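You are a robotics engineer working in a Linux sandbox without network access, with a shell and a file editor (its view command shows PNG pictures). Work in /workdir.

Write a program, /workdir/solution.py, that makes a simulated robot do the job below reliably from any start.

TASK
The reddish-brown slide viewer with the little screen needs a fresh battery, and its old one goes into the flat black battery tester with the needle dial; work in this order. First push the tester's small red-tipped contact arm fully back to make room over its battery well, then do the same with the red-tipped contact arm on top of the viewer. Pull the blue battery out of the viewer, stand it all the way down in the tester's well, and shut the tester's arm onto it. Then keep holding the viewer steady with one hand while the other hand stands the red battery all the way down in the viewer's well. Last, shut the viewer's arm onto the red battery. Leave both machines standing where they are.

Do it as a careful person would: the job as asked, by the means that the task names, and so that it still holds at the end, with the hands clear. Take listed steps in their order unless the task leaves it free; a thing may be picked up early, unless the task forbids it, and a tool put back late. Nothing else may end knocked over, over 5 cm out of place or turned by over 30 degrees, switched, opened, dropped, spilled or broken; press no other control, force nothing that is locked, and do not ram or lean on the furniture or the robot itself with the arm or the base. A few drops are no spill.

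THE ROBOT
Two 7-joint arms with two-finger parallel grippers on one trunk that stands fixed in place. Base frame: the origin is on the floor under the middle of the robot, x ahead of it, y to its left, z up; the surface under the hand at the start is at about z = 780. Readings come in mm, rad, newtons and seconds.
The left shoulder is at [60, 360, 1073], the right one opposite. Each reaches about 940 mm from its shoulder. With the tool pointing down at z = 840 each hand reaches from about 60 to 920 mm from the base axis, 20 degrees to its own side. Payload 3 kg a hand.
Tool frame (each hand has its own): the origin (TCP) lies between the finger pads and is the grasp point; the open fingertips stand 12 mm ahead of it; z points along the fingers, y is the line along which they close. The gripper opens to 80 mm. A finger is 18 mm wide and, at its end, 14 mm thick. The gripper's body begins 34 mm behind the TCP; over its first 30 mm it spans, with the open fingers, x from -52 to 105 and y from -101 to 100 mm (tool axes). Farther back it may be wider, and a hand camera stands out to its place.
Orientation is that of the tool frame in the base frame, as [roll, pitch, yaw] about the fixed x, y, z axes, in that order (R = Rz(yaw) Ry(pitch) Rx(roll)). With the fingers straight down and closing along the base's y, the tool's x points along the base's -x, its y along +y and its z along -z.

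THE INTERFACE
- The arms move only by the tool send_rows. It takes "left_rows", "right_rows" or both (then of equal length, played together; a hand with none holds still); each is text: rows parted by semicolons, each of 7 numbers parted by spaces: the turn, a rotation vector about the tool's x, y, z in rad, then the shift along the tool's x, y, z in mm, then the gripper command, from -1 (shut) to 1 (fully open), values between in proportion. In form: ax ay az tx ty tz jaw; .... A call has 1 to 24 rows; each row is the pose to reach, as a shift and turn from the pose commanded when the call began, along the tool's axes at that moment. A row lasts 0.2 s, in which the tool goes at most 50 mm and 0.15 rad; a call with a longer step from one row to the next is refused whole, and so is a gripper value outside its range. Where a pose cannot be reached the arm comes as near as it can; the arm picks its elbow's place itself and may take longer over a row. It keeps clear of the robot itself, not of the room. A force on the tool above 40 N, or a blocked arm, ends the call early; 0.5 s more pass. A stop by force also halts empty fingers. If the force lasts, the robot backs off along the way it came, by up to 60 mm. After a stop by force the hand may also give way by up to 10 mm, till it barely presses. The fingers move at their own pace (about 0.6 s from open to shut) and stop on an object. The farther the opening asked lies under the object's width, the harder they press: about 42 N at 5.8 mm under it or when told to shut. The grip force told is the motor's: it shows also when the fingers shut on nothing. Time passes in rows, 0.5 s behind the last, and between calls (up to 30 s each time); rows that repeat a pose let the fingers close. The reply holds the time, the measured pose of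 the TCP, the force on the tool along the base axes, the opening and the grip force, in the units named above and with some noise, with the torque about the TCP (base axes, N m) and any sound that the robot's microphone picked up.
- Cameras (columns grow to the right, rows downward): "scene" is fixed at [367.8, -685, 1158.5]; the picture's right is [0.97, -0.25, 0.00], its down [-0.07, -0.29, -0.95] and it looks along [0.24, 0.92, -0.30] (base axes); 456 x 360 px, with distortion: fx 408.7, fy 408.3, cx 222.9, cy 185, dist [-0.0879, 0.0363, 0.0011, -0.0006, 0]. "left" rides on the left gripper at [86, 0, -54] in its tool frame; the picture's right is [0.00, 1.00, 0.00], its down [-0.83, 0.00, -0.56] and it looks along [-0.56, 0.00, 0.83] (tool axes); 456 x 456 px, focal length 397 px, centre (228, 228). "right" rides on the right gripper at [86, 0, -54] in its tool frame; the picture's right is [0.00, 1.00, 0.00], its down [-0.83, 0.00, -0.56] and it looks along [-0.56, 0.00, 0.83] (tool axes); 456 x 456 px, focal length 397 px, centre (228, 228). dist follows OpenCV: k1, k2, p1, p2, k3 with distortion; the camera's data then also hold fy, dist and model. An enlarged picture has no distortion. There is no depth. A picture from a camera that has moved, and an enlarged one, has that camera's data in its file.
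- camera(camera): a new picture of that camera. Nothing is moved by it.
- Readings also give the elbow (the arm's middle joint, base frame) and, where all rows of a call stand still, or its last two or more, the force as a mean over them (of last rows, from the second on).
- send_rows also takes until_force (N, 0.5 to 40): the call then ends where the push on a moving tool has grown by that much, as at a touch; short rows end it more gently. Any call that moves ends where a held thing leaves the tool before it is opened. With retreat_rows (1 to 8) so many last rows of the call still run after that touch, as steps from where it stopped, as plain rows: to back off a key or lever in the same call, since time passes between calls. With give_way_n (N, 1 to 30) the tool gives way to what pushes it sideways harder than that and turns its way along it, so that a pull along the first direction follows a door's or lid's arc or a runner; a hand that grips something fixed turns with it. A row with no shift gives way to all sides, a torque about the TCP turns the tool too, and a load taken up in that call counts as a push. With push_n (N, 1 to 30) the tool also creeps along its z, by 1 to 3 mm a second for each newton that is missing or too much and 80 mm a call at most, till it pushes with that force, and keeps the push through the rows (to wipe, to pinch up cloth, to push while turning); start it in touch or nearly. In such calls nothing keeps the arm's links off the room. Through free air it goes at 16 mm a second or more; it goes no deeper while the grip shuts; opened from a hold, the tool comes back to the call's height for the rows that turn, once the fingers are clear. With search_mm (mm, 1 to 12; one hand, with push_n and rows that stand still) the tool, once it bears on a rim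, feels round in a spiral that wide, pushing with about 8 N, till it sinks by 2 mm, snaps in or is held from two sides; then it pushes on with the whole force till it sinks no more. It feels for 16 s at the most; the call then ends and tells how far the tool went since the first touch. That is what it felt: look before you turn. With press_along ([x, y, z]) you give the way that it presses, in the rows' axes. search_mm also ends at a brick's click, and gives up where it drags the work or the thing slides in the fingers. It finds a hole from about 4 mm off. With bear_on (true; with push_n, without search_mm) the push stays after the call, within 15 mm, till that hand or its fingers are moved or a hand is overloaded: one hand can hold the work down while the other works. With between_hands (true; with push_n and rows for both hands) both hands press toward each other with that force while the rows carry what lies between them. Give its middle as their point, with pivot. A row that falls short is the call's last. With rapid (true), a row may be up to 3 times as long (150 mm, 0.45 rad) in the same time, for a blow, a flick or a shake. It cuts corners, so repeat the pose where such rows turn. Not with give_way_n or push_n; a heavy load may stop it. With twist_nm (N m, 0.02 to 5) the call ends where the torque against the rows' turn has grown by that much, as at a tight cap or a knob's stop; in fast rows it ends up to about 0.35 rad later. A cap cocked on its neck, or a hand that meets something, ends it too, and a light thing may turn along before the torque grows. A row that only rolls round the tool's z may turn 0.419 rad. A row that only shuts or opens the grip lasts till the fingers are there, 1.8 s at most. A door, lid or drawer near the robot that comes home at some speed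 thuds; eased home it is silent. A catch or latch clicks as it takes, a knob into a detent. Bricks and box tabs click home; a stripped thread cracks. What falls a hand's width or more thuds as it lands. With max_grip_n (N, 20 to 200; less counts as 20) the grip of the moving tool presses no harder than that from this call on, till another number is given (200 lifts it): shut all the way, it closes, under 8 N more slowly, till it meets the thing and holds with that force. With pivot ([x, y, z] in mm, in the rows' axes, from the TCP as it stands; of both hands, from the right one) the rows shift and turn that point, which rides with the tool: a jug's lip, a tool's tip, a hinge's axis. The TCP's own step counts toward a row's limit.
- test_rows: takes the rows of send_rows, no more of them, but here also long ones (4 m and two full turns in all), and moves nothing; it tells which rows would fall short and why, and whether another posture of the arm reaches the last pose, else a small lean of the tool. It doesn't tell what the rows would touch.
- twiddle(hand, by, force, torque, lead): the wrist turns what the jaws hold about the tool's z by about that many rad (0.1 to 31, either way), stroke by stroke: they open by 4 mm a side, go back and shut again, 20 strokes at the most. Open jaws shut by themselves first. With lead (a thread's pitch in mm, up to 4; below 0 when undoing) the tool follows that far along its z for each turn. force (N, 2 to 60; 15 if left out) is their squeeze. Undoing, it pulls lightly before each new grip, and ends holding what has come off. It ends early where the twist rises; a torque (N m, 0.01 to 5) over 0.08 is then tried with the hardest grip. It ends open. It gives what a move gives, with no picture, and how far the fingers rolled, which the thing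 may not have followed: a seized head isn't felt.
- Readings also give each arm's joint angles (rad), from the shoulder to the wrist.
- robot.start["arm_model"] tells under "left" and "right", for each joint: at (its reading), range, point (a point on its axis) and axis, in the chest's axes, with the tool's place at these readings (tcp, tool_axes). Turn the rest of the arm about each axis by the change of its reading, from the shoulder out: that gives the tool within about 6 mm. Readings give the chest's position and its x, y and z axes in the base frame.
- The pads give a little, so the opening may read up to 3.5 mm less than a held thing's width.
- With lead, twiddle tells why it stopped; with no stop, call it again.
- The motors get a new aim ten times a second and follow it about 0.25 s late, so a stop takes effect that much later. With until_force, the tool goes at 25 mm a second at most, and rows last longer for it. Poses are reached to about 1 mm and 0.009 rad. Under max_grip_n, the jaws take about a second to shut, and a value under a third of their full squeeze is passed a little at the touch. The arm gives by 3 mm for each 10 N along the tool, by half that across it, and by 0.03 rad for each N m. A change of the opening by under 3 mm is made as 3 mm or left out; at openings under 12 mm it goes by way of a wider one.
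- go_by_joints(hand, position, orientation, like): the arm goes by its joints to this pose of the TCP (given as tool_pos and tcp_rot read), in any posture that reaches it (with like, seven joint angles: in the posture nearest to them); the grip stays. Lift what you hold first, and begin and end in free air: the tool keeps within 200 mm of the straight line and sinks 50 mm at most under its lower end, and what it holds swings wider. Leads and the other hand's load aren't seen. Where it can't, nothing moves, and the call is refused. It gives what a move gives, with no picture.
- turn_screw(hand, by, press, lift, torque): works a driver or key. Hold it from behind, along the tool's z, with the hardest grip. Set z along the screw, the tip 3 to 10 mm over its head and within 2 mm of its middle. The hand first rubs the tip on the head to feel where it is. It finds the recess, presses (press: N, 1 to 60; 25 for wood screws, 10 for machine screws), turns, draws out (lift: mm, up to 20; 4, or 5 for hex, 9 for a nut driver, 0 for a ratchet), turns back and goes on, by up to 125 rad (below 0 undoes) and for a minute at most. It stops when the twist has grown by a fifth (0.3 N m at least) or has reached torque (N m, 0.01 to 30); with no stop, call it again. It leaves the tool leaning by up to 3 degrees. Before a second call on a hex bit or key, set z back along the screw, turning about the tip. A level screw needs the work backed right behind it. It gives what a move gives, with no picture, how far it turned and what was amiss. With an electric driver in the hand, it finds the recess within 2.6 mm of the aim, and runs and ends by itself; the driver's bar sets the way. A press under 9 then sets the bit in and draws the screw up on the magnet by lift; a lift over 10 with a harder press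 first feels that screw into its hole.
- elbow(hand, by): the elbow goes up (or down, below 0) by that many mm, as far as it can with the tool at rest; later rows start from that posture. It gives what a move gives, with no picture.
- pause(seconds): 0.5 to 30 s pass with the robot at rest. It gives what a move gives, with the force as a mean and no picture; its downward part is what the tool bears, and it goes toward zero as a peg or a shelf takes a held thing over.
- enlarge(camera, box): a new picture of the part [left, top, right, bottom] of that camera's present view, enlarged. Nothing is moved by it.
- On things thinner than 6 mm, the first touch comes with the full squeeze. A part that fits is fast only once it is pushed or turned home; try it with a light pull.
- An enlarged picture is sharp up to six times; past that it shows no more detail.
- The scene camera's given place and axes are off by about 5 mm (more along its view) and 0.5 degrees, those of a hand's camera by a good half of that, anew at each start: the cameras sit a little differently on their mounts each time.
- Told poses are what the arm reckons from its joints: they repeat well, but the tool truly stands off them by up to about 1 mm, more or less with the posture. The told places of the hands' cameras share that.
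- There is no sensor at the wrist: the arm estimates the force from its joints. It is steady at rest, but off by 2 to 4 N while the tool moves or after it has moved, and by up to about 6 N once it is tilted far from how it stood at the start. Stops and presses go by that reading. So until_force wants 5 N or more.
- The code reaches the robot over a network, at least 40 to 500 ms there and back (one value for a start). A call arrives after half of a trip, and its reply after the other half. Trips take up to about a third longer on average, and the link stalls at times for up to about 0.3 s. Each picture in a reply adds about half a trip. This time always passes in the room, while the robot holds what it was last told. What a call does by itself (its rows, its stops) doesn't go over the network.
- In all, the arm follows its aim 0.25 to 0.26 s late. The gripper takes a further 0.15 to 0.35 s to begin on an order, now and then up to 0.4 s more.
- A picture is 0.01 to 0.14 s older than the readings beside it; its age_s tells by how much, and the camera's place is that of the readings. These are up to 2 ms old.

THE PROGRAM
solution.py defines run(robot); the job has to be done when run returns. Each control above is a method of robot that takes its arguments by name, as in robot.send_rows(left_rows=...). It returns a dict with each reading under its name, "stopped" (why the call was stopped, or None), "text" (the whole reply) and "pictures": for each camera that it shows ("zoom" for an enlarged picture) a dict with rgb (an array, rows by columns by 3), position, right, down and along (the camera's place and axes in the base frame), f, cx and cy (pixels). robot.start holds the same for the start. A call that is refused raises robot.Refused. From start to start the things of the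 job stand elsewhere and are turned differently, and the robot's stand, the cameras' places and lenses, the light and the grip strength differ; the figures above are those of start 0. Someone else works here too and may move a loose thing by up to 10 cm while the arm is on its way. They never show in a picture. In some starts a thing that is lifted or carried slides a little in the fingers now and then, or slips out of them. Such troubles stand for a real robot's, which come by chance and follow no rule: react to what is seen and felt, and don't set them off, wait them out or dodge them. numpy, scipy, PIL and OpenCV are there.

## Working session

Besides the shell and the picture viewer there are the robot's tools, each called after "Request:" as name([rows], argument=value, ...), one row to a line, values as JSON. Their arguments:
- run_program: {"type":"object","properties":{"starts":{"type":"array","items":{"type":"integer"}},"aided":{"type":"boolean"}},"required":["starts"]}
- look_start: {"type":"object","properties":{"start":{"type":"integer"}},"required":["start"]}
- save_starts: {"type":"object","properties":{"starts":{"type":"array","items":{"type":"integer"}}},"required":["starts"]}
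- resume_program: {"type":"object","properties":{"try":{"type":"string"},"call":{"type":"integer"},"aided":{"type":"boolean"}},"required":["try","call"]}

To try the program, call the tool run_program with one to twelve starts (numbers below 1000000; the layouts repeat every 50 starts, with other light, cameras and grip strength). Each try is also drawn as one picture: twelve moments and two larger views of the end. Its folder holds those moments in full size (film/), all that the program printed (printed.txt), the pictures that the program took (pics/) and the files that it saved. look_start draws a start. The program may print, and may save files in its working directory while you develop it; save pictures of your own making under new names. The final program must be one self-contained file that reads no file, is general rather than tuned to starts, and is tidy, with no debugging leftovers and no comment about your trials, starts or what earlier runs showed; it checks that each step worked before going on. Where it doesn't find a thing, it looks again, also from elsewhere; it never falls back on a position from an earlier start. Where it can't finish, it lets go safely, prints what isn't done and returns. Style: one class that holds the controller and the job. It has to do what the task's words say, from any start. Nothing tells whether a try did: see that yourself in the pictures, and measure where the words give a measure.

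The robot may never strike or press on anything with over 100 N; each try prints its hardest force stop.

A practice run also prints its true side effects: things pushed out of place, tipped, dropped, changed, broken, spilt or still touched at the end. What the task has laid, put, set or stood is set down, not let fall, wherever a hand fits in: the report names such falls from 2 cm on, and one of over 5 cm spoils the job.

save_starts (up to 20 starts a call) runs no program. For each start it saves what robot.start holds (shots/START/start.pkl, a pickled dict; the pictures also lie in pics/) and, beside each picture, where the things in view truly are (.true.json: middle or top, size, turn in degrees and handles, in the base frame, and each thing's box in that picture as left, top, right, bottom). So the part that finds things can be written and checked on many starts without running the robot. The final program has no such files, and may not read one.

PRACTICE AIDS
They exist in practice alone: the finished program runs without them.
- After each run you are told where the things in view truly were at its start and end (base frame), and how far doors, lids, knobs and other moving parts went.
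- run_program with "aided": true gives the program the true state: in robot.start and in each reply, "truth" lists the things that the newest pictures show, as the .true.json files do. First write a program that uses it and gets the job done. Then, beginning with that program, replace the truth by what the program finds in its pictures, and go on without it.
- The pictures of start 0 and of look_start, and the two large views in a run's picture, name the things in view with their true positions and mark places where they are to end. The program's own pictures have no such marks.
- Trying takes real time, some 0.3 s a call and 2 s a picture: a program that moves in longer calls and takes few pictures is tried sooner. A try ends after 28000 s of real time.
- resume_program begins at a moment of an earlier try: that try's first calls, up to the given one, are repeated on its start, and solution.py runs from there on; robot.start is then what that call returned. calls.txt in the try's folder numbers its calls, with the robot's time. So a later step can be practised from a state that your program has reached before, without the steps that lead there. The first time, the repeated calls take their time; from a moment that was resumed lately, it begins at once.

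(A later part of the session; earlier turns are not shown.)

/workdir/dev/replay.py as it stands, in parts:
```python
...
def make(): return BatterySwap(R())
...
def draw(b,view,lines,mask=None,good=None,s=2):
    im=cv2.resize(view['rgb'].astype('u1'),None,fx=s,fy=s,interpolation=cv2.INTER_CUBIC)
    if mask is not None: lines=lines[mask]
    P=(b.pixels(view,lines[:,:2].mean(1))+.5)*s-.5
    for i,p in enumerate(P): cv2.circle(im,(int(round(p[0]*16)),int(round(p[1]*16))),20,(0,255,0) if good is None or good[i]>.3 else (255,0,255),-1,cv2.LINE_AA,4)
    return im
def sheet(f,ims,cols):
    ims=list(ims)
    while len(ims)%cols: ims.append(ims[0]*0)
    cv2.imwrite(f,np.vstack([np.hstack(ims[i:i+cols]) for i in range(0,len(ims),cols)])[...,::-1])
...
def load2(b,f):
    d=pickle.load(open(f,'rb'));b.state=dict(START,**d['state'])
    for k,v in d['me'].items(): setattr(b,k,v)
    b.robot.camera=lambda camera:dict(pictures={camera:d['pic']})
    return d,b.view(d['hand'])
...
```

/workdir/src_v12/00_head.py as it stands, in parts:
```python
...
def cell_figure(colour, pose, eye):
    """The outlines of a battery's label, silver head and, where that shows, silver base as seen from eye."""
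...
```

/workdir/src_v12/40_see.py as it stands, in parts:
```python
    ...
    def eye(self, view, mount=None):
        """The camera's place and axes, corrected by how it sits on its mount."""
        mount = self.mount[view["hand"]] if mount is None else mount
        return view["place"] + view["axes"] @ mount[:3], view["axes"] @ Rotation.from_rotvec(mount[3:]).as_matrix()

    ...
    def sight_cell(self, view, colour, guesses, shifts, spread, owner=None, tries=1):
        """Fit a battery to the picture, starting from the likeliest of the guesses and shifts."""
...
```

Request:
run_program(starts=[744,703,708,727,738,749], aided=true)

```text
start 744: the program ran to its end; ended at 636 s after 283 calls; force stops 0; side effects: none; picture: runs/052_start744/film.png
truly, at the start (base frame, mm): tester contact arm middle [577.0, 90.0, 846.0], turned to -0.0 degrees (shut 0.0, open 100.0); viewer contact arm middle [506.0, -169.0, 877.0], turned to 1.8 degrees (shut 0.0, open 100.0); battery middle [514.0, -168.0, 850.0], turned 99.0 degrees; tester well top [585.0, 90.0, 795.0], turned -90.0 degrees; slide viewer middle [490.0, -130.0, 827.0], turned -81.0 degrees; battery middle [622.0, -189.0, 805.0], turned -36.0 degrees; viewer battery well top [514.0, -168.0, 825.0], turned -81.0 degrees; test key middle [560.0, 152.0, 824.0], slid to -0.0 (shut 0.0, open 4.0); battery tester middle [580.0, 130.0, 812.0], turned -90.0 degrees; viewer switch middle [445.0, -177.0, 816.0], turned to 0.0 degrees (shut 0.0, open 60.0); book plate middle [722.0, 285.0, 780.0], turned -88.0 degrees; old statement middle [722.0, 110.0, 780.0], turned -92.0 degrees; rechargeable battery middle [800.0, -390.0, 805.0], turned -71.0 degrees; tare key middle [702.0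, 436.0, 805.0], slid to -0.0 (shut 0.0, open 4.0); rechargeable battery middle [800.0, -435.0, 805.0], turned -180.0 degrees; battery middle [800.0, -480.0, 805.0], turned -157.0 degrees
truly, at the end (base frame, mm): tester contact arm middle [612.0, 91.0, 873.0], turned to 100.0 degrees (shut 0.0, open 100.0); viewer contact arm middle [540.0, -161.0, 903.0], turned to 100.0 degrees (shut 0.0, open 100.0); battery middle [635.0, -56.0, 793.0], turned 92.0 degrees; tester well top [586.0, 91.0, 795.0], turned -89.0 degrees; slide viewer middle [490.0, -128.0, 827.0], turned -81.0 degrees; battery middle [622.0, -189.0, 805.0], turned -36.0 degrees; viewer battery well top [514.0, -166.0, 825.0], turned -81.0 degrees; viewer switch middle [445.0, -174.0, 816.0], turned to 0.0 degrees (shut 0.0, open 60.0)
truly, parts that move: tester contact arm turns from 0 (shut) to 100 (open) degrees: -0 at the start, -0 to 100 on the way, 100 at the end; viewer contact arm turns from 0 (shut) to 100 (open) degrees: 1.8 at the start, 1.8 to 100 on the way, 100 at the end; test key slides from 0 (shut) to 4 (open) mm: -0 at the start, -0 to -0 on the way, -0 at the end; viewer switch turns from 0 (shut) to 60 (open) degrees: 0 at the start, 0 to 0 on the way, 0 at the end; tare key slides from 0 (shut) to 4 (open) mm: -0 at the start, -0 to -0 on the way, -0 at the end; coin drawer slides from 0 (shut) to 90 (open) mm: 0 at the start, 0 to 0 on the way, 0 at the end; sorting table middle drawer slides from 0 (shut) to 288 (open) mm: 0 at the start, 0 to 0 on the way, 0 at the end
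Stopped: the blue battery would not go into the tester. Not done: move the blue battery into the tester; shut the tester's contact arm; stand the red battery in the viewer; shut the viewer's contact arm.

start 703: the program ran to its end; ended at 648 s after 273 calls; force stops 0; side effects: none; picture: runs/052_start703/film.png
truly, at the start (base frame, mm): tester contact arm middle [577.0, 140.0, 846.0], turned to -0.0 degrees (shut 0.0, open 100.0); viewer contact arm middle [621.0, -169.0, 877.0], turned to 1.8 degrees (shut 0.0, open 100.0); battery middle [621.0, -176.0, 850.0], turned 0.0 degrees; tester well top [585.0, 140.0, 795.0], turned -90.0 degrees; slide viewer middle [662.0, -159.0, 827.0], turned 180.0 degrees; battery middle [626.0, -23.0, 805.0], turned 22.0 degrees; viewer battery well top [621.0, -176.0, 825.0], turned 180.0 degrees; test key middle [560.0, 202.0, 824.0], slid to -0.0 (shut 0.0, open 4.0); battery tester middle [580.0, 180.0, 812.0], turned -90.0 degrees; old statement middle [722.0, 160.0, 780.0], turned -92.0 degrees; viewer switch middle [623.0, -108.0, 816.0], turned to 0.0 degrees (shut 0.0, open 60.0); book plate middle [722.0, 335.0, 780.0], turned -88.0 degrees; rechargeable battery middle [800.0, -340.0, 805.0], turned -71.0 degrees
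truly, at the end (base frame, mm): tester contact arm middle [611.0, 141.0, 873.0], turned to 100.0 degrees (shut 0.0, open 100.0); viewer contact arm middle [620.0, -203.0, 903.0], turned to 100.0 degrees (shut 0.0, open 100.0); battery middle [724.0, -326.0, 793.0], turned -99.0 degrees; tester well top [585.0, 141.0, 795.0], turned -90.0 degrees; slide viewer middle [662.0, -160.0, 827.0], turned 179.0 degrees; battery middle [626.0, -23.0, 805.0], turned 22.0 degrees; viewer battery well top [620.0, -177.0, 825.0], turned 179.0 degrees; stamp pad middle [550.0, 550.0, 787.0], turned 90.0 degrees; test key middle [560.0, 203.0, 824.0], slid to -0.0 (shut 0.0, open 4.0); tare key middle [702.0, 486.0, 805.0], slid to -0.0 (shut 0.0, open 4.0); battery tester middle [580.0, 181.0, 812.0], turned -90.0 degrees
truly, parts that move: tester contact arm turns from 0 (shut) to 100 (open) degrees: -0 at the start, -0 to 100 on the way, 100 at the end; viewer contact arm turns from 0 (shut) to 100 (open) degrees: 1.8 at the start, 1.8 to 100 on the way, 100 at the end; test key slides from 0 (shut) to 4 (open) mm: -0 at the start, -0 to -0 on the way, -0 at the end; viewer switch turns from 0 (shut) to 60 (open) degrees: 0 at the start, 0 to 0 on the way, 0 at the end; tare key slides from 0 (shut) to 4 (open) mm: -0 at the start, -0 to -0 on the way, -0 at the end; number wheel turns from 0 (shut) to 270 (open) degrees: 0 at the start, 0 to 0 on the way, 0 at the end; sorting table left drawer slides from 0 (shut) to 288 (open) mm: 0 at the start, 0 to 0 on the way, 0 at the end
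Stopped: the blue battery would not go into the tester. Not done: move the blue battery into the tester; shut the tester's contact arm; stand the red battery in the viewer; shut the viewer's contact arm.

start 708: the program ran to its end; ended at 1063 s after 514 calls; force stops 0; side effects: filed stamp was pushed out of place; picture: runs/052_start708/film.png
truly, at the start (base frame, mm): tester contact arm middle [577.0, 190.0, 846.0], turned to -0.0 degrees (shut 0.0, open 100.0); viewer contact arm middle [665.0, -13.0, 877.0], turned to 1.8 degrees (shut 0.0, open 100.0); battery middle [669.0, -20.0, 850.0], turned 27.0 degrees; tester well top [585.0, 190.0, 795.0], turned -90.0 degrees; slide viewer middle [698.0, 14.0, 827.0], turned -153.0 degrees; battery middle [442.0, 263.0, 805.0], turned -177.0 degrees; viewer battery well top [669.0, -20.0, 825.0], turned -153.0 degrees; viewer switch middle [640.0, 42.0, 816.0], turned to 0.0 degrees (shut 0.0, open 60.0); test key middle [560.0, 252.0, 824.0], slid to -0.0 (shut 0.0, open 4.0); battery tester middle [580.0, 230.0, 812.0], turned -90.0 degrees; rechargeable battery middle [800.0, -290.0, 805.0], turned -71.0 degrees; rechargeable battery middle [800.0, -335.0, 805.0], turned -180.0 degrees; rubber stamp middle [875.0, -70.0, 819.0], turned -90.0 degrees; staple strip middle [865.0, -180.0, 783.0], turned -90.0 degrees; staple strip middle [865.0, -215.0, 783.0], turned -83.0 degrees; staple strip middle [865.0, -250.0, 783.0], turned -76.0 degrees
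truly, at the end (base frame, mm): tester contact arm middle [579.0, 192.0, 847.0], turned to 1.4 degrees (shut 0.0, open 100.0); viewer contact arm middle [669.0, -10.0, 877.0], turned to 1.3 degrees (shut 0.0, open 100.0); battery middle [588.0, 191.0, 820.0], turned 95.0 degrees; tester well top [587.0, 192.0, 795.0], turned -89.0 degrees; slide viewer middle [701.0, 18.0, 827.0], turned -153.0 degrees; battery middle [672.0, -15.0, 850.0], turned 74.0 degrees; viewer battery well top [672.0, -16.0, 825.0], turned -153.0 degrees; stamp pad middle [550.0, 600.0, 787.0], turned 90.0 degrees; test key middle [561.0, 254.0, 824.0], slid to -0.0 (shut 0.0, open 4.0); battery tester middle [581.0, 232.0, 812.0], turned -89.0 degrees; tare key middle [702.0, 536.0, 805.0], slid to -0.0 (shut 0.0, open 4.0)
truly, parts that move: tester contact arm turns from 0 (shut) to 100 (open) degrees: -0 at the start, -0 to 100 on the way, 1.4 at the end; viewer contact arm turns from 0 (shut) to 100 (open) degrees: 1.8 at the start, 1.1 to 100 on the way, 1.3 at the end; viewer switch turns from 0 (shut) to 60 (open) degrees: 0 at the start, 0 to 0 on the way, 0 at the end; test key slides from 0 (shut) to 4 (open) mm: -0 at the start, -0 to -0 on the way, -0 at the end; tare key slides from 0 (shut) to 4 (open) mm: -0 at the start, -0 to -0 on the way, -0 at the end; number wheel turns from 0 (shut) to 270 (open) degrees: 0 at the start, 0 to 0 on the way, 0 at the end; seal press lever turns from 0 (shut) to 36 (open) degrees: -0 at the start, -0 to -0 on the way, -0 at the end; desk stapler lever turns from 0 (shut) to 36 (open) degrees: -0 at the start, -0 to -0 on the way, -0 at the end

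start 727: the program ran to its end; ended at 417 s after 206 calls; force stops 0; side effects: none; picture: runs/052_start727/film.png
truly, at the start (base frame, mm): tester contact arm middle [577.0, 90.0, 846.0], turned to -0.0 degrees (shut 0.0, open 100.0); viewer contact arm middle [586.0, -265.0, 877.0], turned to 1.8 degrees (shut 0.0, open 100.0); battery middle [586.0, -273.0, 850.0], turned 0.0 degrees; tester well top [585.0, 90.0, 795.0], turned -90.0 degrees; slide viewer middle [627.0, -256.0, 827.0], turned 180.0 degrees; battery middle [431.0, 189.0, 805.0], turned -149.0 degrees; viewer battery well top [586.0, -273.0, 825.0], turned 180.0 degrees; viewer switch middle [588.0, -204.0, 816.0], turned to 0.0 degrees (shut 0.0, open 60.0); test key middle [560.0, 152.0, 824.0], slid to -0.0 (shut 0.0, open 4.0); battery tester middle [580.0, 130.0, 812.0], turned -90.0 degrees; rechargeable battery middle [800.0, -390.0, 805.0], turned -71.0 degrees; book plate middle [722.0, 285.0, 780.0], turned -88.0 degrees; old statement middle [722.0, 110.0, 780.0], turned -92.0 degrees; rechargeable battery middle [800.0, -435.0, 805.0], turned -180.0 degrees; battery middle [800.0, -480.0, 805.0], turned -157.0 degrees; tare key middle [702.0, 436.0, 805.0], slid to -0.0 (shut 0.0, open 4.0)
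truly, at the end (base frame, mm): tester contact arm middle [579.0, 91.0, 847.0], turned to 1.4 degrees (shut 0.0, open 100.0); viewer contact arm middle [587.0, -268.0, 877.0], turned to 1.4 degrees (shut 0.0, open 100.0); battery middle [587.0, 92.0, 820.0], turned 96.0 degrees; tester well top [586.0, 91.0, 795.0], turned -90.0 degrees; slide viewer middle [628.0, -257.0, 827.0], turned -179.0 degrees; battery middle [587.0, -275.0, 850.0], turned 47.0 degrees; viewer battery well top [588.0, -275.0, 825.0], turned -179.0 degrees; tare key middle [702.0, 436.0, 805.0], slid to -0.0 (shut 0.0, open 4.0); viewer switch middle [588.0, -206.0, 816.0], turned to 0.0 degrees (shut 0.0, open 60.0); test key middle [561.0, 153.0, 824.0], slid to -0.0 (shut 0.0, open 4.0)
truly, parts that move: tester contact arm turns from 0 (shut) to 100 (open) degrees: -0 at the start, -0 to 100 on the way, 1.4 at the end; viewer contact arm turns from 0 (shut) to 100 (open) degrees: 1.8 at the start, 1 to 100 on the way, 1.4 at the end; viewer switch turns from 0 (shut) to 60 (open) degrees: 0 at the start, 0 to 0 on the way, 0 at the end; test key slides from 0 (shut) to 4 (open) mm: -0 at the start, -0 to -0 on the way, -0 at the end; tare key slides from 0 (shut) to 4 (open) mm: -0 at the start, -0 to -0 on the way, -0 at the end; sorting table left drawer slides from 0 (shut) to 288 (open) mm: 0 at the start, 0 to 0 on the way, 0 at the end; seal press lever turns from 0 (shut) to 36 (open) degrees: -0 at the start, -0 to -0 on the way, -0 at the end; desk stapler lever turns from 0 (shut) to 36 (open) degrees: -0 at the start, -0 to -0 on the way, -0 at the end

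start 738: the program ran to its end; ended at 252 s after 135 calls; force stops 0; side effects: none; picture: runs/052_start738/film.png
truly, at the start (base frame, mm): tester contact arm middle [577.0, 90.0, 846.0], turned to -0.0 degrees (shut 0.0, open 100.0); viewer contact arm middle [611.0, -125.0, 877.0], turned to 1.8 degrees (shut 0.0, open 100.0); battery middle [608.0, -131.0, 850.0], turned -26.0 degrees; tester well top [585.0, 90.0, 795.0], turned -90.0 degrees; slide viewer middle [652.0, -134.0, 827.0], turned 154.0 degrees; battery middle [470.0, -117.0, 805.0], turned -22.0 degrees; viewer battery well top [608.0, -132.0, 825.0], turned 154.0 degrees; test key middle [560.0, 152.0, 824.0], slid to -0.0 (shut 0.0, open 4.0); battery tester middle [580.0, 130.0, 812.0], turned -90.0 degrees; viewer switch middle [639.0, -70.0, 816.0], turned to 0.0 degrees (shut 0.0, open 60.0); old statement middle [722.0, 110.0, 780.0], turned -92.0 degrees; book plate middle [722.0, 285.0, 780.0], turned -88.0 degrees; seed envelope middle [850.0, 110.0, 780.0], turned -89.0 degrees
truly, at the end (base frame, mm): tester contact arm middle [578.0, 91.0, 847.0], turned to 1.3 degrees (shut 0.0, open 100.0); viewer contact arm middle [611.0, -127.0, 877.0], turned to 1.5 degrees (shut 0.0, open 100.0); battery middle [585.0, 90.0, 820.0], turned 74.0 degrees; tester well top [586.0, 91.0, 795.0], turned -90.0 degrees; slide viewer middle [652.0, -135.0, 827.0], turned 155.0 degrees; battery middle [607.0, -134.0, 850.0], turned 97.0 degrees; viewer battery well top [608.0, -134.0, 825.0], turned 155.0 degrees; stamp pad middle [550.0, 500.0, 787.0], turned 90.0 degrees
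truly, parts that move: tester contact arm turns from 0 (shut) to 100 (open) degrees: -0 at the start, -0 to 100 on the way, 1.3 at the end; viewer contact arm turns from 0 (shut) to 100 (open) degrees: 1.8 at the start, 1.1 to 100 on the way, 1.5 at the end; test key slides from 0 (shut) to 4 (open) mm: -0 at the start, -0 to -0 on the way, -0 at the end; viewer switch turns from 0 (shut) to 60 (open) degrees: 0 at the start, 0 to 0 on the way, 0 at the end; tare key slides from 0 (shut) to 4 (open) mm: -0 at the start, -0 to -0 on the way, -0 at the end; repeat switch slides from 0 (shut) to 30 (open) mm: 0 at the start, 0 to 0 on the way, 0 at the end

start 749: the program ran to its end; ended at 487 s after 242 calls; force stops 0; side effects: none; picture: runs/052_start749/film.png
truly, at the start (base frame, mm): tester contact arm middle [577.0, 140.0, 846.0], turned to -0.0 degrees (shut 0.0, open 100.0); viewer contact arm middle [666.0, -189.0, 877.0], turned to 1.8 degrees (shut 0.0, open 100.0); battery middle [673.0, -187.0, 850.0], turned 109.0 degrees; tester well top [585.0, 140.0, 795.0], turned -90.0 degrees; slide viewer middle [643.0, -154.0, 827.0], turned -71.0 degrees; battery middle [493.0, 254.0, 805.0], turned 138.0 degrees; viewer battery well top [673.0, -187.0, 825.0], turned -71.0 degrees; test key middle [560.0, 202.0, 824.0], slid to -0.0 (shut 0.0, open 4.0); battery tester middle [580.0, 180.0, 812.0], turned -90.0 degrees; viewer switch middle [607.0, -207.0, 816.0], turned to 0.0 degrees (shut 0.0, open 60.0); old statement middle [722.0, 160.0, 780.0], turned -92.0 degrees; book plate middle [722.0, 335.0, 780.0], turned -88.0 degrees; seed envelope middle [850.0, 160.0, 780.0], turned -89.0 degrees; rechargeable battery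 middle [800.0, -340.0, 805.0], turned -71.0 degrees
truly, at the end (base frame, mm): tester contact arm middle [579.0, 141.0, 847.0], turned to 1.5 degrees (shut 0.0, open 100.0); viewer contact arm middle [665.0, -188.0, 877.0], turned to 1.5 degrees (shut 0.0, open 100.0); battery middle [586.0, 141.0, 820.0], turned 89.0 degrees; tester well top [586.0, 141.0, 795.0], turned -89.0 degrees; slide viewer middle [642.0, -152.0, 827.0], turned -71.0 degrees; battery middle [672.0, -185.0, 850.0], turned 91.0 degrees; viewer battery well top [672.0, -185.0, 825.0], turned -71.0 degrees; test key middle [561.0, 203.0, 824.0], slid to -0.0 (shut 0.0, open 4.0); viewer switch middle [606.0, -206.0, 816.0], turned to 0.0 degrees (shut 0.0, open 60.0); battery tester middle [581.0, 181.0, 812.0], turned -89.0 degrees
truly, parts that move: tester contact arm turns from 0 (shut) to 100 (open) degrees: -0 at the start, -0 to 100 on the way, 1.5 at the end; viewer contact arm turns from 0 (shut) to 100 (open) degrees: 1.8 at the start, 1.1 to 100 on the way, 1.5 at the end; test key slides from 0 (shut) to 4 (open) mm: -0 at the start, -0 to -0 on the way, -0 at the end; viewer switch turns from 0 (shut) to 60 (open) degrees: 0 at the start, 0 to 0 on the way, 0 at the end; tare key slides from 0 (shut) to 4 (open) mm: -0 at the start, -0 to -0 on the way, -0 at the end; coin counter switch slides from 0 (shut) to 25 (open) mm: 0 at the start, 0 to 0 on the way, 0 at the end; sorting table left drawer slides from 0 (shut) to 288 (open) mm: 0 at the start, 0 to 0 on the way, 0 at the end; adding machine plus key slides from 0 (shut) to 4 (open) mm: -0 at the start, -0 to -0 on the way, -0 at the end
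```

```bash
cd /workdir; for s in 744 703; do echo "== $s"; grep -E "DROPPED|> pick|> find_cell|grasp|LOST|> set_down|< insert|STOP|SHORT|sight_loose|measure|NOROUTE|REFUSED|release" runs/052_start$s/log.txt | sed -n '/DROPPED/,$p' | cut -c1-180 | head -48; done
```

```text
== 744
  147  260  78  DROPPED blue [174.7 -488.6 79.9]
  147  260  78  > find_cell blue
  167  297  88  > pick blue tester
  167  297  88   > measure_clutter [751.9 -444.2]
  183  321  94   = sight_loose #31 blue [751.9 -444.2 792.9 5.936 1.571] -> fit(82 0.71 [753.9 -443.8 792.6 5.938 1.571]) ERR 0.9 -0.8 -0.4 tilt 90.0 TRUE 90
  186  327  96   = sight_loose #32 blue [753.9 -443.8 792.6 5.938 1.571] -> fit(82 0.81 [753.5 -444.2 792.4 5.931 1.571]) ERR 0.5 -1.2 -0.6 tilt 90.0 TRUE 90
  193  339  99   = grasp right [753.5 -444.2 792.4 5.931 1.571] 881.91 -> None w 24.5
  193  339  99   > set_down right blue
  205  364 101    STOP set_down stopped in row 24 (right hand): the force on the tool changed by as much as was asked; the commanded pose now  short [0.072 -0.346 -6.323] F [0.5, 0
  208  369 103    = release right 46.50 881.68 -> None 
  212  377 108  < insert right blue tester -> False 
  212  377 108  > pick blue tester
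  221  389 112   = sight_loose #36 blue [631.1 -63.4 793.0 -3.093 1.571] -> fit(68 0.54 [633.6 -55.1 792.7 -3.103 1.571]) ERR -1.4 0.9 -0.3 tilt 90.0 TRUE 90
  224  395 114   = sight_loose #37 blue [633.6 -55.1 792.7 -3.103 1.571] -> fit(82 0.34 [645.4 -54.8 792.8 0.022 1.571]) ERR 10.4 1.2 -0.2 tilt 90.0 TRUE 90
  226  398 115  > find_cell blue
  249  441 125  > pick blue tester
  254  449 127   = sight_loose #43 blue [636.5 -56.2 792.7 3.165 1.571] -> fit(68 0.54 [633.9 -54.7 792.4 3.180 1.571]) ERR -1.1 1.3 -0.6 tilt 90.0 TRUE 90
  258  454 129   = sight_loose #44 blue [633.9 -54.7 792.4 3.180 1.571] -> fit(82 0.18 [632.7 -56.5 791.9 6.329 1.571]) ERR -2.3 -0.5 -1.1 tilt 90.0 TRUE 90
  260  457 130  > find_cell blue
  284  499 140  > pick blue tester
  290  507 142   = sight_loose #50 blue [636.5 -56.7 792.6 3.159 1.571] -> fit(68 0.56 [634.0 -55.0 792.4 3.177 1.571]) ERR -1.0 1.0 -0.6 tilt 90.0 TRUE 90
  294  513 144   = sight_loose #51 blue [634.0 -55.0 792.4 3.177 1.571] -> fit(82 0.29 [632.5 -56.2 791.9 6.312 1.571]) ERR -2.5 -0.2 -1.1 tilt 90.0 TRUE 90
  296  515 145  > find_cell blue
  321  557 155  > pick blue tester
  327  565 157   = sight_loose #57 blue [636.9 -56.4 792.6 3.165 1.571] -> fit(68 0.53 [633.7 -55.0 792.4 3.179 1.571]) ERR -1.3 1.0 -0.6 tilt 90.0 TRUE 90
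  331  570 159   = sight_loose #58 blue [633.7 -55.0 792.4 3.179 1.571] -> fit(82 0.14 [645.4 -51.4 792.4 5.950 1.571]) ERR 10.4 4.6 -0.6 tilt 90.0 TRUE 90
  334  573 160  > find_cell blue
  358  613 170  > pick blue tester
  364  621 172   = sight_loose #64 blue [636.9 -56.4 792.7 3.164 1.571] -> fit(68 0.54 [633.8 -54.8 792.4 3.179 1.571]) ERR -1.2 1.2 -0.6 tilt 90.0 TRUE 90
  368  627 174   = sight_loose #65 blue [633.8 -54.8 792.4 3.179 1.571] -> fit(82 0.15 [629.9 -57.2 792.3 6.218 1.571]) ERR -5.1 -1.2 -0.7 tilt 90.0 TRUE 90
  371  630 175  > find_cell blue
  396  673 185  > pick blue tester
  402  681 187   = sight_loose #71 blue [636.5 -56.3 792.7 3.169 1.571] -> fit(68 0.54 [634.0 -54.8 792.5 3.178 1.571]) ERR -1.0 1.2 -0.5 tilt 90.0 TRUE 90
  405  686 189   = sight_loose #72 blue [634.0 -54.8 792.5 3.178 1.571] -> fit(82 0.25 [632.7 -55.9 791.9 6.319 1.571]) ERR -2.3 0.1 -1.1 tilt 90.0 TRUE 90
  408  689 190  > find_cell blue
  433  735 200  > pick blue tester
  440  745 202   = sight_loose #78 blue [636.5 -56.8 792.6 3.170 1.571] -> fit(68 0.55 [633.5 -54.9 792.3 3.178 1.571]) ERR -1.5 1.1 -0.7 tilt 90.0 TRUE 90
  444  750 204   = sight_loose #79 blue [633.5 -54.9 792.3 3.178 1.571] -> fit(82 0.25 [632.9 -56.2 791.8 6.323 1.571]) ERR -2.1 -0.2 -1.2 tilt 90.0 TRUE 90
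  446  753 205  > find_cell blue
  473  802 215  > pick blue tester
  480  811 217   = sight_loose #85 blue [636.8 -56.5 792.7 3.163 1.571] -> fit(68 0.56 [633.4 -55.1 792.3 3.178 1.571]) ERR -1.6 0.9 -0.7 tilt 90.0 TRUE 90
  483  817 219   = sight_loose #86 blue [633.4 -55.1 792.3 3.178 1.571] -> fit(82 0.29 [633.8 -56.3 791.6 6.331 1.571]) ERR -1.2 -0.3 -1.4 tilt 90.0 TRUE 90
  486  820 220  > find_cell blue
  486  832 222  > pick blue tester
  493  840 224   = sight_loose #89 blue [636.6 -56.7 792.7 3.188 1.571] -> fit(68 0.56 [633.6 -55.2 792.5 3.178 1.571]) ERR -1.4 0.8 -0.5 tilt 90.0 TRUE 90
  497  846 226   = sight_loose #90 blue [633.6 -55.2 792.5 3.178 1.571] -> fit(82 0.30 [633.0 -56.1 792.0 6.315 1.571]) ERR -2.0 -0.1 -1.0 tilt 90.0 TRUE 90
  499  850 227  > find_cell blue
  516  888 235  > pick blue tester
== 703
  144  262  73  DROPPED blue [152.7 -470.6 79.4]
  144  262  73  > find_cell blue
  171  310  84  > pick blue tester
  179  320  86   = sight_loose #24 blue [724.8 -328.9 792.6 2.979 1.571] -> fit(68 0.55 [724.9 -327.3 792.3 2.994 1.571]) ERR 0.9 -1.3 -0.7 tilt 90.0 TRUE 90
  183  325  88   = sight_loose #25 blue [724.9 -327.3 792.3 2.994 1.571] -> fit(68 0.38 [725.9 -327.4 792.2 2.993 1.571]) ERR 1.9 -1.4 -0.8 tilt 90.0 TRUE 90
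  185  327  89  > find_cell blue
  199  358  96  > pick blue tester
  204  366  98   = sight_loose #30 blue [723.6 -325.5 792.9 2.975 1.571] -> fit(68 0.52 [724.8 -327.3 792.6 2.996 1.571]) ERR 0.8 -1.3 -0.4 tilt 90.0 TRUE 90
  208  372 100   = sight_loose #31 blue [724.8 -327.3 792.6 2.996 1.571] -> fit(68 0.37 [725.1 -327.4 792.4 2.997 1.571]) ERR 1.1 -1.4 -0.6 tilt 90.0 TRUE 90
  210  375 101  > find_cell blue
  233  420 110  > pick blue tester
  240  431 112   = sight_loose #37 blue [724.7 -328.9 792.6 2.981 1.571] -> fit(68 0.59 [724.8 -327.3 792.3 2.994 1.571]) ERR 0.8 -1.3 -0.7 tilt 90.0 TRUE 90
  244  437 114   = sight_loose #38 blue [724.8 -327.3 792.3 2.994 1.571] -> fit(68 0.35 [725.0 -327.0 792.2 2.991 1.571]) ERR 1.0 -1.0 -0.8 tilt 90.0 TRUE 90
  246  440 115  > find_cell blue
  268  480 124  > pick blue tester
  275  491 126   = sight_loose #44 blue [724.6 -328.9 792.8 2.979 1.571] -> fit(68 0.58 [725.1 -327.3 792.5 2.994 1.571]) ERR 1.1 -1.3 -0.5 tilt 90.0 TRUE 90
  279  496 128   = sight_loose #45 blue [725.1 -327.3 792.5 2.994 1.571] -> fit(68 0.38 [725.6 -327.1 792.1 2.993 1.571]) ERR 1.6 -1.1 -0.9 tilt 90.0 TRUE 90
  281  499 129  > find_cell blue
  295  527 136  > pick blue tester
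  300  534 138   = sight_loose #50 blue [723.7 -325.9 792.9 2.972 1.571] -> fit(68 0.56 [724.8 -327.3 792.6 2.995 1.571]) ERR 0.8 -1.3 -0.4 tilt 90.0 TRUE 90
  304  541 140   = sight_loose #51 blue [724.8 -327.3 792.6 2.995 1.571] -> fit(68 0.35 [724.7 -327.1 792.5 2.997 1.571]) ERR 0.7 -1.1 -0.5 tilt 90.0 TRUE 90
  306  543 141  > find_cell blue
  329  584 150  > pick blue tester
  337  594 152   = sight_loose #57 blue [724.8 -328.8 792.6 2.973 1.571] -> fit(68 0.56 [724.7 -327.1 792.3 2.995 1.571]) ERR 0.7 -1.1 -0.7 tilt 90.0 TRUE 90
  340  599 154   = sight_loose #58 blue [724.7 -327.1 792.3 2.995 1.571] -> fit(68 0.38 [725.5 -327.3 792.1 2.996 1.571]) ERR 1.5 -1.3 -0.9 tilt 90.0 TRUE 90
  343  601 155  > find_cell blue
  366  643 164  > pick blue tester
  374  653 166   = sight_loose #64 blue [724.6 -328.8 792.7 2.983 1.571] -> fit(68 0.59 [724.9 -327.3 792.4 2.993 1.571]) ERR 0.9 -1.3 -0.6 tilt 90.0 TRUE 90
  377  658 168   = sight_loose #65 blue [724.9 -327.3 792.4 2.993 1.571] -> fit(68 0.38 [725.3 -327.2 792.1 2.991 1.571]) ERR 1.3 -1.2 -0.9 tilt 90.0 TRUE 90
  380  661 169  > find_cell blue
  400  699 178  > pick blue tester
  408  709 180   = sight_loose #71 blue [724.6 -328.7 792.6 2.979 1.571] -> fit(68 0.59 [725.0 -327.1 792.3 2.993 1.571]) ERR 1.0 -1.1 -0.7 tilt 90.0 TRUE 90
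  411  715 182   = sight_loose #72 blue [725.0 -327.1 792.3 2.993 1.571] -> fit(68 0.38 [725.2 -327.3 792.2 2.991 1.571]) ERR 1.2 -1.3 -0.8 tilt 90.0 TRUE 90
  414  717 183  > find_cell blue
  435  759 192  > pick blue tester
  443  771 194   = sight_loose #78 blue [724.5 -328.6 792.7 2.982 1.571] -> fit(68 0.57 [725.0 -326.9 792.4 2.995 1.571]) ERR 1.0 -0.9 -0.6 tilt 90.0 TRUE 90
  446  777 196   = sight_loose #79 blue [725.0 -326.9 792.4 2.995 1.571] -> fit(68 0.36 [725.6 -327.1 792.2 2.990 1.571]) ERR 1.6 -1.1 -0.8 tilt 90.0 TRUE 90
  449  780 197  > find_cell blue
  470  824 206  > pick blue tester
  479  835 208   = sight_loose #85 blue [724.9 -328.6 792.7 2.973 1.571] -> fit(68 0.56 [724.7 -327.0 792.4 2.996 1.571]) ERR 0.7 -1.0 -0.6 tilt 90.0 TRUE 90
  482  841 210   = sight_loose #86 blue [724.7 -327.0 792.4 2.996 1.571] -> fit(68 0.36 [725.3 -327.1 792.2 2.989 1.571]) ERR 1.3 -1.1 -0.8 tilt 90.0 TRUE 90
  485  844 211  > find_cell blue
  507  895 220  > pick blue tester
  515  907 222   = sight_loose #92 blue [724.4 -328.9 792.7 2.979 1.571] -> fit(68 0.56 [725.1 -327.2 792.3 2.995 1.571]) ERR 1.1 -1.2 -0.7 tilt 90.0 TRUE 90
  519  913 224   = sight_loose #93 blue [725.1 -327.2 792.3 2.995 1.571] -> fit(68 0.36 [725.7 -327.1 792.2 2.994 1.571]) ERR 1.7 -1.1 -0.8 tilt 90.0 TRUE 90
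  522  916 225  > find_cell blue
  540  956 233  > pick blue tester
  549  969 235   = sight_loose #99 blue [724.7 -328.7 792.7 2.984 1.571] -> fit(68 0.51 [724.8 -327.4 792.4 2.996 1.571]) ERR 0.8 -1.4 -0.6 tilt 90.0 TRUE 90
```

```bash
cd /workdir; grep -E "DROPPED|> find_cell|grasp|LOST|> set_down|STOP|SHORT|measure|NOROUTE|REFUSED|release" runs/052_start708/log.txt | sed -n '/DROPPED/,$p' | grep -v -E "STOP (hold|swing|set_down|lower)" | cut -c1-150 | head -90
```

```text
  168  315 105  DROPPED blue [158.6 -464.6 78.3]
  168  315 105  > find_cell blue
  204  384 120   > measure_clutter [737.8 -269.3]
  217  406 127   > measure_clutter [728.0 -265.4]
  236  439 138   = grasp right [728.9 -265.9 793.0 9.0 1.571] 882.10 -> None w 24.6
  257  478 147    = release right 38.00 923.01 -> None 
  288  531 163   SHORT swing [-0.603 0.101 -5.179] F [1.7, -1.1, 8.2]
  289  535 164   SHORT swing [0.681 0.081 5.351] F [1.1, -0.8, 0.6]
  291  538 166   SHORT rise [1.300 0.900 4.600] F [2.8, 0.5, 1.6]
  314  569 179   = grasp right [440.9 263.8 805.5 0.000 0.000] 910.67 -> None w 24.6
  323  584 184  = release right 56 942.77 -> None 
  323  584 184  DROPPED red [248.8 -257.6 123.0]
  323  584 184  > find_cell red
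  360  654 202   > measure_clutter [761.4 -19.4]
  380  682 211  > find_cell red
  424  765 231   > measure_clutter [761.2 -19.4]
  442  793 239  > find_cell red
  491  895 259   > measure_clutter [761.2 -19.5]
  514  929 269  > find_cell red
  562 1020 289   > measure_clutter [761.3 -19.5]
  585 1054 299  > find_cell red
  633 1145 319   > measure_clutter [761.2 -19.5]
  663 1191 332    STOP rise stopped in row 6 (right hand): the held thing left the tool; the commanded pose is now the measured one short [-0.584 -0.3
  664 1193 333    LOST right
  664 1193 333   = grasp right [759.9 -17.1 792.6 3.778 1.571] 881.65 -> None w 0.0
  664 1193 333  > find_cell red
  715 1281 352   > measure_clutter [762.8 -20.1]
  741 1315 363  > find_cell red
  791 1407 383   > measure_clutter [762.9 -20.2]
  815 1438 393  > find_cell red
  860 1514 413   > measure_clutter [763.1 -20.3]
  883 1543 423  > find_cell red
  928 1621 443   > measure_clutter [763.1 -20.5]
  957 1661 456   = grasp right [762.1 -18.0 792.7 3.676 1.571] 881.74 -> None w 50.2
  957 1661 456   > set_down right red
  971 1683 462    = release right 72.20 880.33 -> None 
  991 1712 476   = grasp left [515.0 -31.4 791.7 -2.612 1.571] 882.00 -> None w 24.6
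 1021 1780 490    = release left 38.00 952.29 -> None 
 1024 1786 492   SHORT rise [1.600 -0.200 8.1] F [-0.2, -1.2, 0.9]
 1051 1832 507   SHORT swing [0.231 0.086 -5.404] F [-1.9, -2.5, 10.8]
 1053 1836 508   SHORT swing [0.015 -0.364 5.965] F [1.0, -0.3, 0.1]
 1055 1839 510   SHORT rise [1.100 0.100 7.2] F [2.3, -1.1, 1.0]
```

```bash
cd /workdir/dev; export OMP_NUM_THREADS=1; grep -E "sight_loose|seek_cell" ../runs/052_start708/log.txt | sed -n '/ red /p' | cut -c1-170 | tail -n +4 | head -50; cat > look52.py <<'E'
from replay import *
b=make();ims=[]
for s,n in ((744,36),(744,37),(744,44),(703,24),(703,25)):
    d,v=load2(b,glob.glob('../runs/052_start%d/%d_*pkl'%(s,n))[0]);p=b.loose['blue'];eye=b.eye(v)[0]
    fit=b.sight_cell(v,'blue',[p],np.zeros((1,3)),(4,4,.5,.1,0));print(s,n,fit['shown'],fit['share'],fit['pose'].round(2))
    im=draw(b,dict(v,rgb=255*(v['rgb']/255)**.7),cell_figure('blue',fit['pose'],eye),fit['mask'],fit['trust'],s=2);ims.append(cv2.resize(im,(600,600),interpolation=cv2.INTER_AREA))
sheet('/tmp/a.png',ims,3)
E
python3 look52.py
```

```text
   18   36   8   = seek_cell #6 red -> fit(54 0.72 [439.3 265.1 805.2 0.000 0.000]) ERR -2.7 2.1 0.2 tilt 0.0 TRUE 0
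  303  555 172   = sight_loose #49 red [439.3 265.1 805.2 0.000 0.000] -> fit(68 0.79 [440.9 263.4 805.3 0.000 0.000]) ERR -1.1 0.4 0.3 tilt 0.0 TRUE 0
  306  559 174   = sight_loose #50 red [440.9 263.4 805.3 0.000 0.000] -> fit(68 0.77 [440.8 263.4 805.4 0.000 0.000]) ERR -1.2 0.4 0.4 tilt 0.0 TRUE 0
  309  562 176   = sight_loose #51 red [440.8 263.4 805.4 0.000 0.000] -> fit(62 0.70 [440.9 263.8 805.5 0.000 0.000]) ERR -1.1 0.8 0.5 tilt 0.0 TRUE 0
  323  587 185   = seek_cell #52 red -> fit(49 0.21 [551.0 261.8 845.1 0.000 3.142]) ERR -37.0 70.8 25.1 tilt 180.0 TRUE 0
  323  592 186   = seek_cell #53 red -> fit(50 0.09 [774.6 -6.101 805.0 0.000 0.000]) ERR 12.6 12.9 12.0 tilt 0.0 TRUE 90
  329  600 188   = seek_cell #54 red -> fit(28 0.52 [760.6 -18.2 793.1 3.825 1.571]) ERR -1.4 0.8 0.1 tilt 90.0 TRUE 90
  335  610 190   = seek_cell #55 red -> fit(69 0.56 [768.7 -11.2 792.6 0.655 1.571]) ERR 6.7 7.8 -0.4 tilt 90.0 TRUE 90
  341  619 192   = seek_cell #56 red -> fit(66 0.35 [393.2 -18.8 793.1 4.724 1.571]) ERR -194.8 -209.8 -26.9 tilt 90.0 TRUE 0
  345  626 194   = seek_cell #57 red -> fit(50 0.24 [312.3 -284.1 805.0 0.000 0.000]) ERR -449.7 -265.1 12.0 tilt 0.0 TRUE 90
  349  632 196   = seek_cell #58 red -> fit(42 0.33 [589.4 192.9 832.6 0.010 1.571]) ERR 1.4 1.9 12.6 tilt 90.0 TRUE 0
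  352  638 198   = seek_cell #59 red -> fit(34 0.50 [578.9 198.1 833.1 4.788 1.571]) ERR -9.1 7.1 13.1 tilt 90.0 TRUE 0
  356  646 200   = seek_cell #60 red -> fit(0 0.00 0) 
  360  653 202   = seek_cell #61 red -> fit(40 0.81 [761.4 -19.4 792.7 3.801 1.571]) ERR -0.6 -0.4 -0.3 tilt 90.0 TRUE 90
  378  680 210   = sight_loose #64 red [761.4 -19.4 792.7 3.801 1.571] -> fit(19 0.87 [760.8 -18.2 792.7 3.800 1.571]) ERR -1.2 0.8 -0.3 tilt 90.0 TRUE 90
  380  684 212   = seek_cell #65 red -> fit(40 0.22 [557.0 255.8 833.2 0.040 1.571]) ERR -31.0 64.8 13.2 tilt 90.0 TRUE 0
  380  689 213   = seek_cell #66 red -> fit(49 0.09 [770.8 -30.5 805.1 0.000 0.000]) ERR 8.8 -11.5 12.1 tilt 0.0 TRUE 90
  387  698 217   = seek_cell #67 red -> fit(37 0.42 [786.1 -174.1 792.5 0.649 1.571]) ERR 24.1 -155.1 -0.5 tilt 90.0 TRUE 90
  396  712 219   = seek_cell #68 red -> fit(69 0.53 [768.4 -10.8 792.7 0.656 1.571]) ERR 6.4 8.2 -0.3 tilt 90.0 TRUE 90
  402  723 221   = seek_cell #69 red -> fit(67 0.34 [393.1 -17.6 793.1 4.688 1.571]) ERR -194.9 -208.6 -26.9 tilt 90.0 TRUE 0
  406  732 223   = seek_cell #70 red -> fit(34 0.26 [298.4 -64.4 792.9 3.946 1.571]) ERR -289.6 -255.4 -27.1 tilt 90.0 TRUE 0
  411  741 225   = seek_cell #71 red -> fit(41 0.34 [589.1 191.8 832.6 0.001 1.571]) ERR 1.1 0.8 12.6 tilt 90.0 TRUE 0
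  415  749 227   = seek_cell #72 red -> fit(28 0.58 [578.9 198.5 833.0 4.814 1.571]) ERR -9.1 7.5 13.0 tilt 90.0 TRUE 0
  420  756 229   = seek_cell #73 red -> fit(0 0.00 0) 
  424  764 231   = seek_cell #74 red -> fit(41 0.82 [761.2 -19.4 792.7 3.802 1.571]) ERR -0.8 -0.4 -0.3 tilt 90.0 TRUE 90
  441  791 238   = sight_loose #77 red [761.2 -19.4 792.7 3.802 1.571] -> fit(16 0.87 [770.7 -10.0 792.7 6.932 1.571]) ERR 8.7 9.0 -0.3 tilt 90.0 TRUE 90
  442  796 240   = seek_cell #78 red -> fit(50 0.28 [544.7 272.0 833.0 1.807 1.571]) ERR -43.3 81.0 13.0 tilt 90.0 TRUE 0
  442  802 241   = seek_cell #79 red -> fit(50 0.10 [770.6 -30.4 805.1 0.000 0.000]) ERR 8.6 -11.4 12.1 tilt 0.0 TRUE 90
  451  814 245   = seek_cell #80 red -> fit(27 0.39 [783.2 -140.7 793.3 3.854 1.571]) ERR 21.2 -121.7 0.3 tilt 90.0 TRUE 90
  460  832 247   = seek_cell #81 red -> fit(69 0.57 [768.6 -10.9 792.6 0.652 1.571]) ERR 6.6 8.1 -0.4 tilt 90.0 TRUE 90
  467  845 249   = seek_cell #82 red -> fit(67 0.34 [393.3 -18.2 793.2 4.688 1.571]) ERR -194.7 -209.2 -26.8 tilt 90.0 TRUE 0
  472  857 251   = seek_cell #83 red -> fit(65 0.25 [327.7 -115.6 793.1 0.880 1.571]) ERR -260.3 -306.6 -26.9 tilt 90.0 TRUE 0
  476  866 253   = seek_cell #84 red -> fit(37 0.30 [563.2 253.8 845.1 0.000 0.000]) ERR -24.8 62.8 25.1 tilt 0.0 TRUE 0
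  481  876 255   = seek_cell #85 red -> fit(30 0.52 [578.6 198.0 833.0 4.802 1.571]) ERR -9.4 7.0 13.0 tilt 90.0 TRUE 0
  487  885 257   = seek_cell #86 red -> fit(0 0.00 0) 
  491  893 259   = seek_cell #87 red -> fit(35 0.92 [761.2 -19.5 792.8 3.800 1.571]) ERR -0.8 -0.5 -0.2 tilt 90.0 TRUE 90
  509  921 266   = sight_loose #90 red [761.2 -19.5 792.8 3.800 1.571] -> fit(24 0.77 [760.8 -18.3 792.7 3.804 1.571]) ERR -1.2 0.7 -0.3 tilt 90.0 TRUE 90
  512  926 268   = sight_loose #91 red [760.8 -18.3 792.7 3.804 1.571] -> fit(0 0.00 [760.8 -28.8 792.7 6.845 1.571]) ERR -1.2 -9.8 -0.3 tilt 90.0 TRUE 90
  514  934 270   = seek_cell #92 red -> fit(44 0.24 [550.6 261.9 844.8 0.000 3.142]) ERR -37.4 70.9 24.8 tilt 180.0 TRUE 0
  514  940 271   = seek_cell #93 red -> fit(51 0.08 [770.4 -31.1 805.1 0.000 0.000]) ERR 8.4 -12.1 12.1 tilt 0.0 TRUE 90
  523  951 275   = seek_cell #94 red -> fit(31 0.44 [763.3 -181.2 793.1 0.529 1.571]) ERR 1.3 -162.2 0.1 tilt 90.0 TRUE 90
  532  965 277   = seek_cell #95 red -> fit(69 0.55 [768.7 -11.0 792.7 0.657 1.571]) ERR 6.7 8.0 -0.3 tilt 90.0 TRUE 90
  538  975 279   = seek_cell #96 red -> fit(67 0.34 [392.9 -17.7 793.2 4.681 1.571]) ERR -195.1 -208.7 -26.8 tilt 90.0 TRUE 0
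  543  984 281   = seek_cell #97 red -> fit(65 0.27 [327.0 -115.7 792.8 0.867 1.571]) ERR -261.0 -306.7 -27.2 tilt 90.0 TRUE 0
  548  992 283   = seek_cell #98 red -> fit(37 0.27 [563.0 253.9 845.1 0.000 0.000]) ERR -25.0 62.9 25.1 tilt 0.0 TRUE 0
  553 1001 285   = seek_cell #99 red -> fit(30 0.49 [578.8 198.6 833.1 4.836 1.571]) ERR -9.2 7.6 13.1 tilt 90.0 TRUE 0
  558 1009 287   = seek_cell #100 red -> fit(0 0.00 0) 
  562 1019 289   = seek_cell #101 red -> fit(40 0.81 [761.3 -19.5 792.7 3.798 1.571]) ERR -0.7 -0.5 -0.3 tilt 90.0 TRUE 90
  580 1046 296   = sight_loose #104 red [761.3 -19.5 792.7 3.798 1.571] -> fit(21 0.84 [760.7 -18.2 792.7 3.799 1.571]) ERR -1.3 0.8 -0.3 tilt 90.0 TRUE 90
  583 1051 298   = sight_loose #105 red [760.7 -18.2 792.7 3.799 1.571] -> fit(0 0.00 [768.2 -24.2 792.7 7.0 1.571]) ERR 6.2 -5.2 -0.3 tilt 90.0 TRUE 90
744 36 68.0 0.09924668095859315 [630.56 -62.13 792.94  -3.11   1.57]
744 37 68.0 0.34731126552884795 [634.9  -55.82 792.22  -3.1    1.57]
744 44 68.0 0.36338709651641704 [634.63 -55.69 791.98   3.18   1.57]
703 24 68.0 0.5480920663073191 [ 724.82 -327.3   792.36    2.99    1.57]
703 25 68.0 0.37551536645908146 [ 725.43 -327.28  792.31    2.99    1.57]
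```

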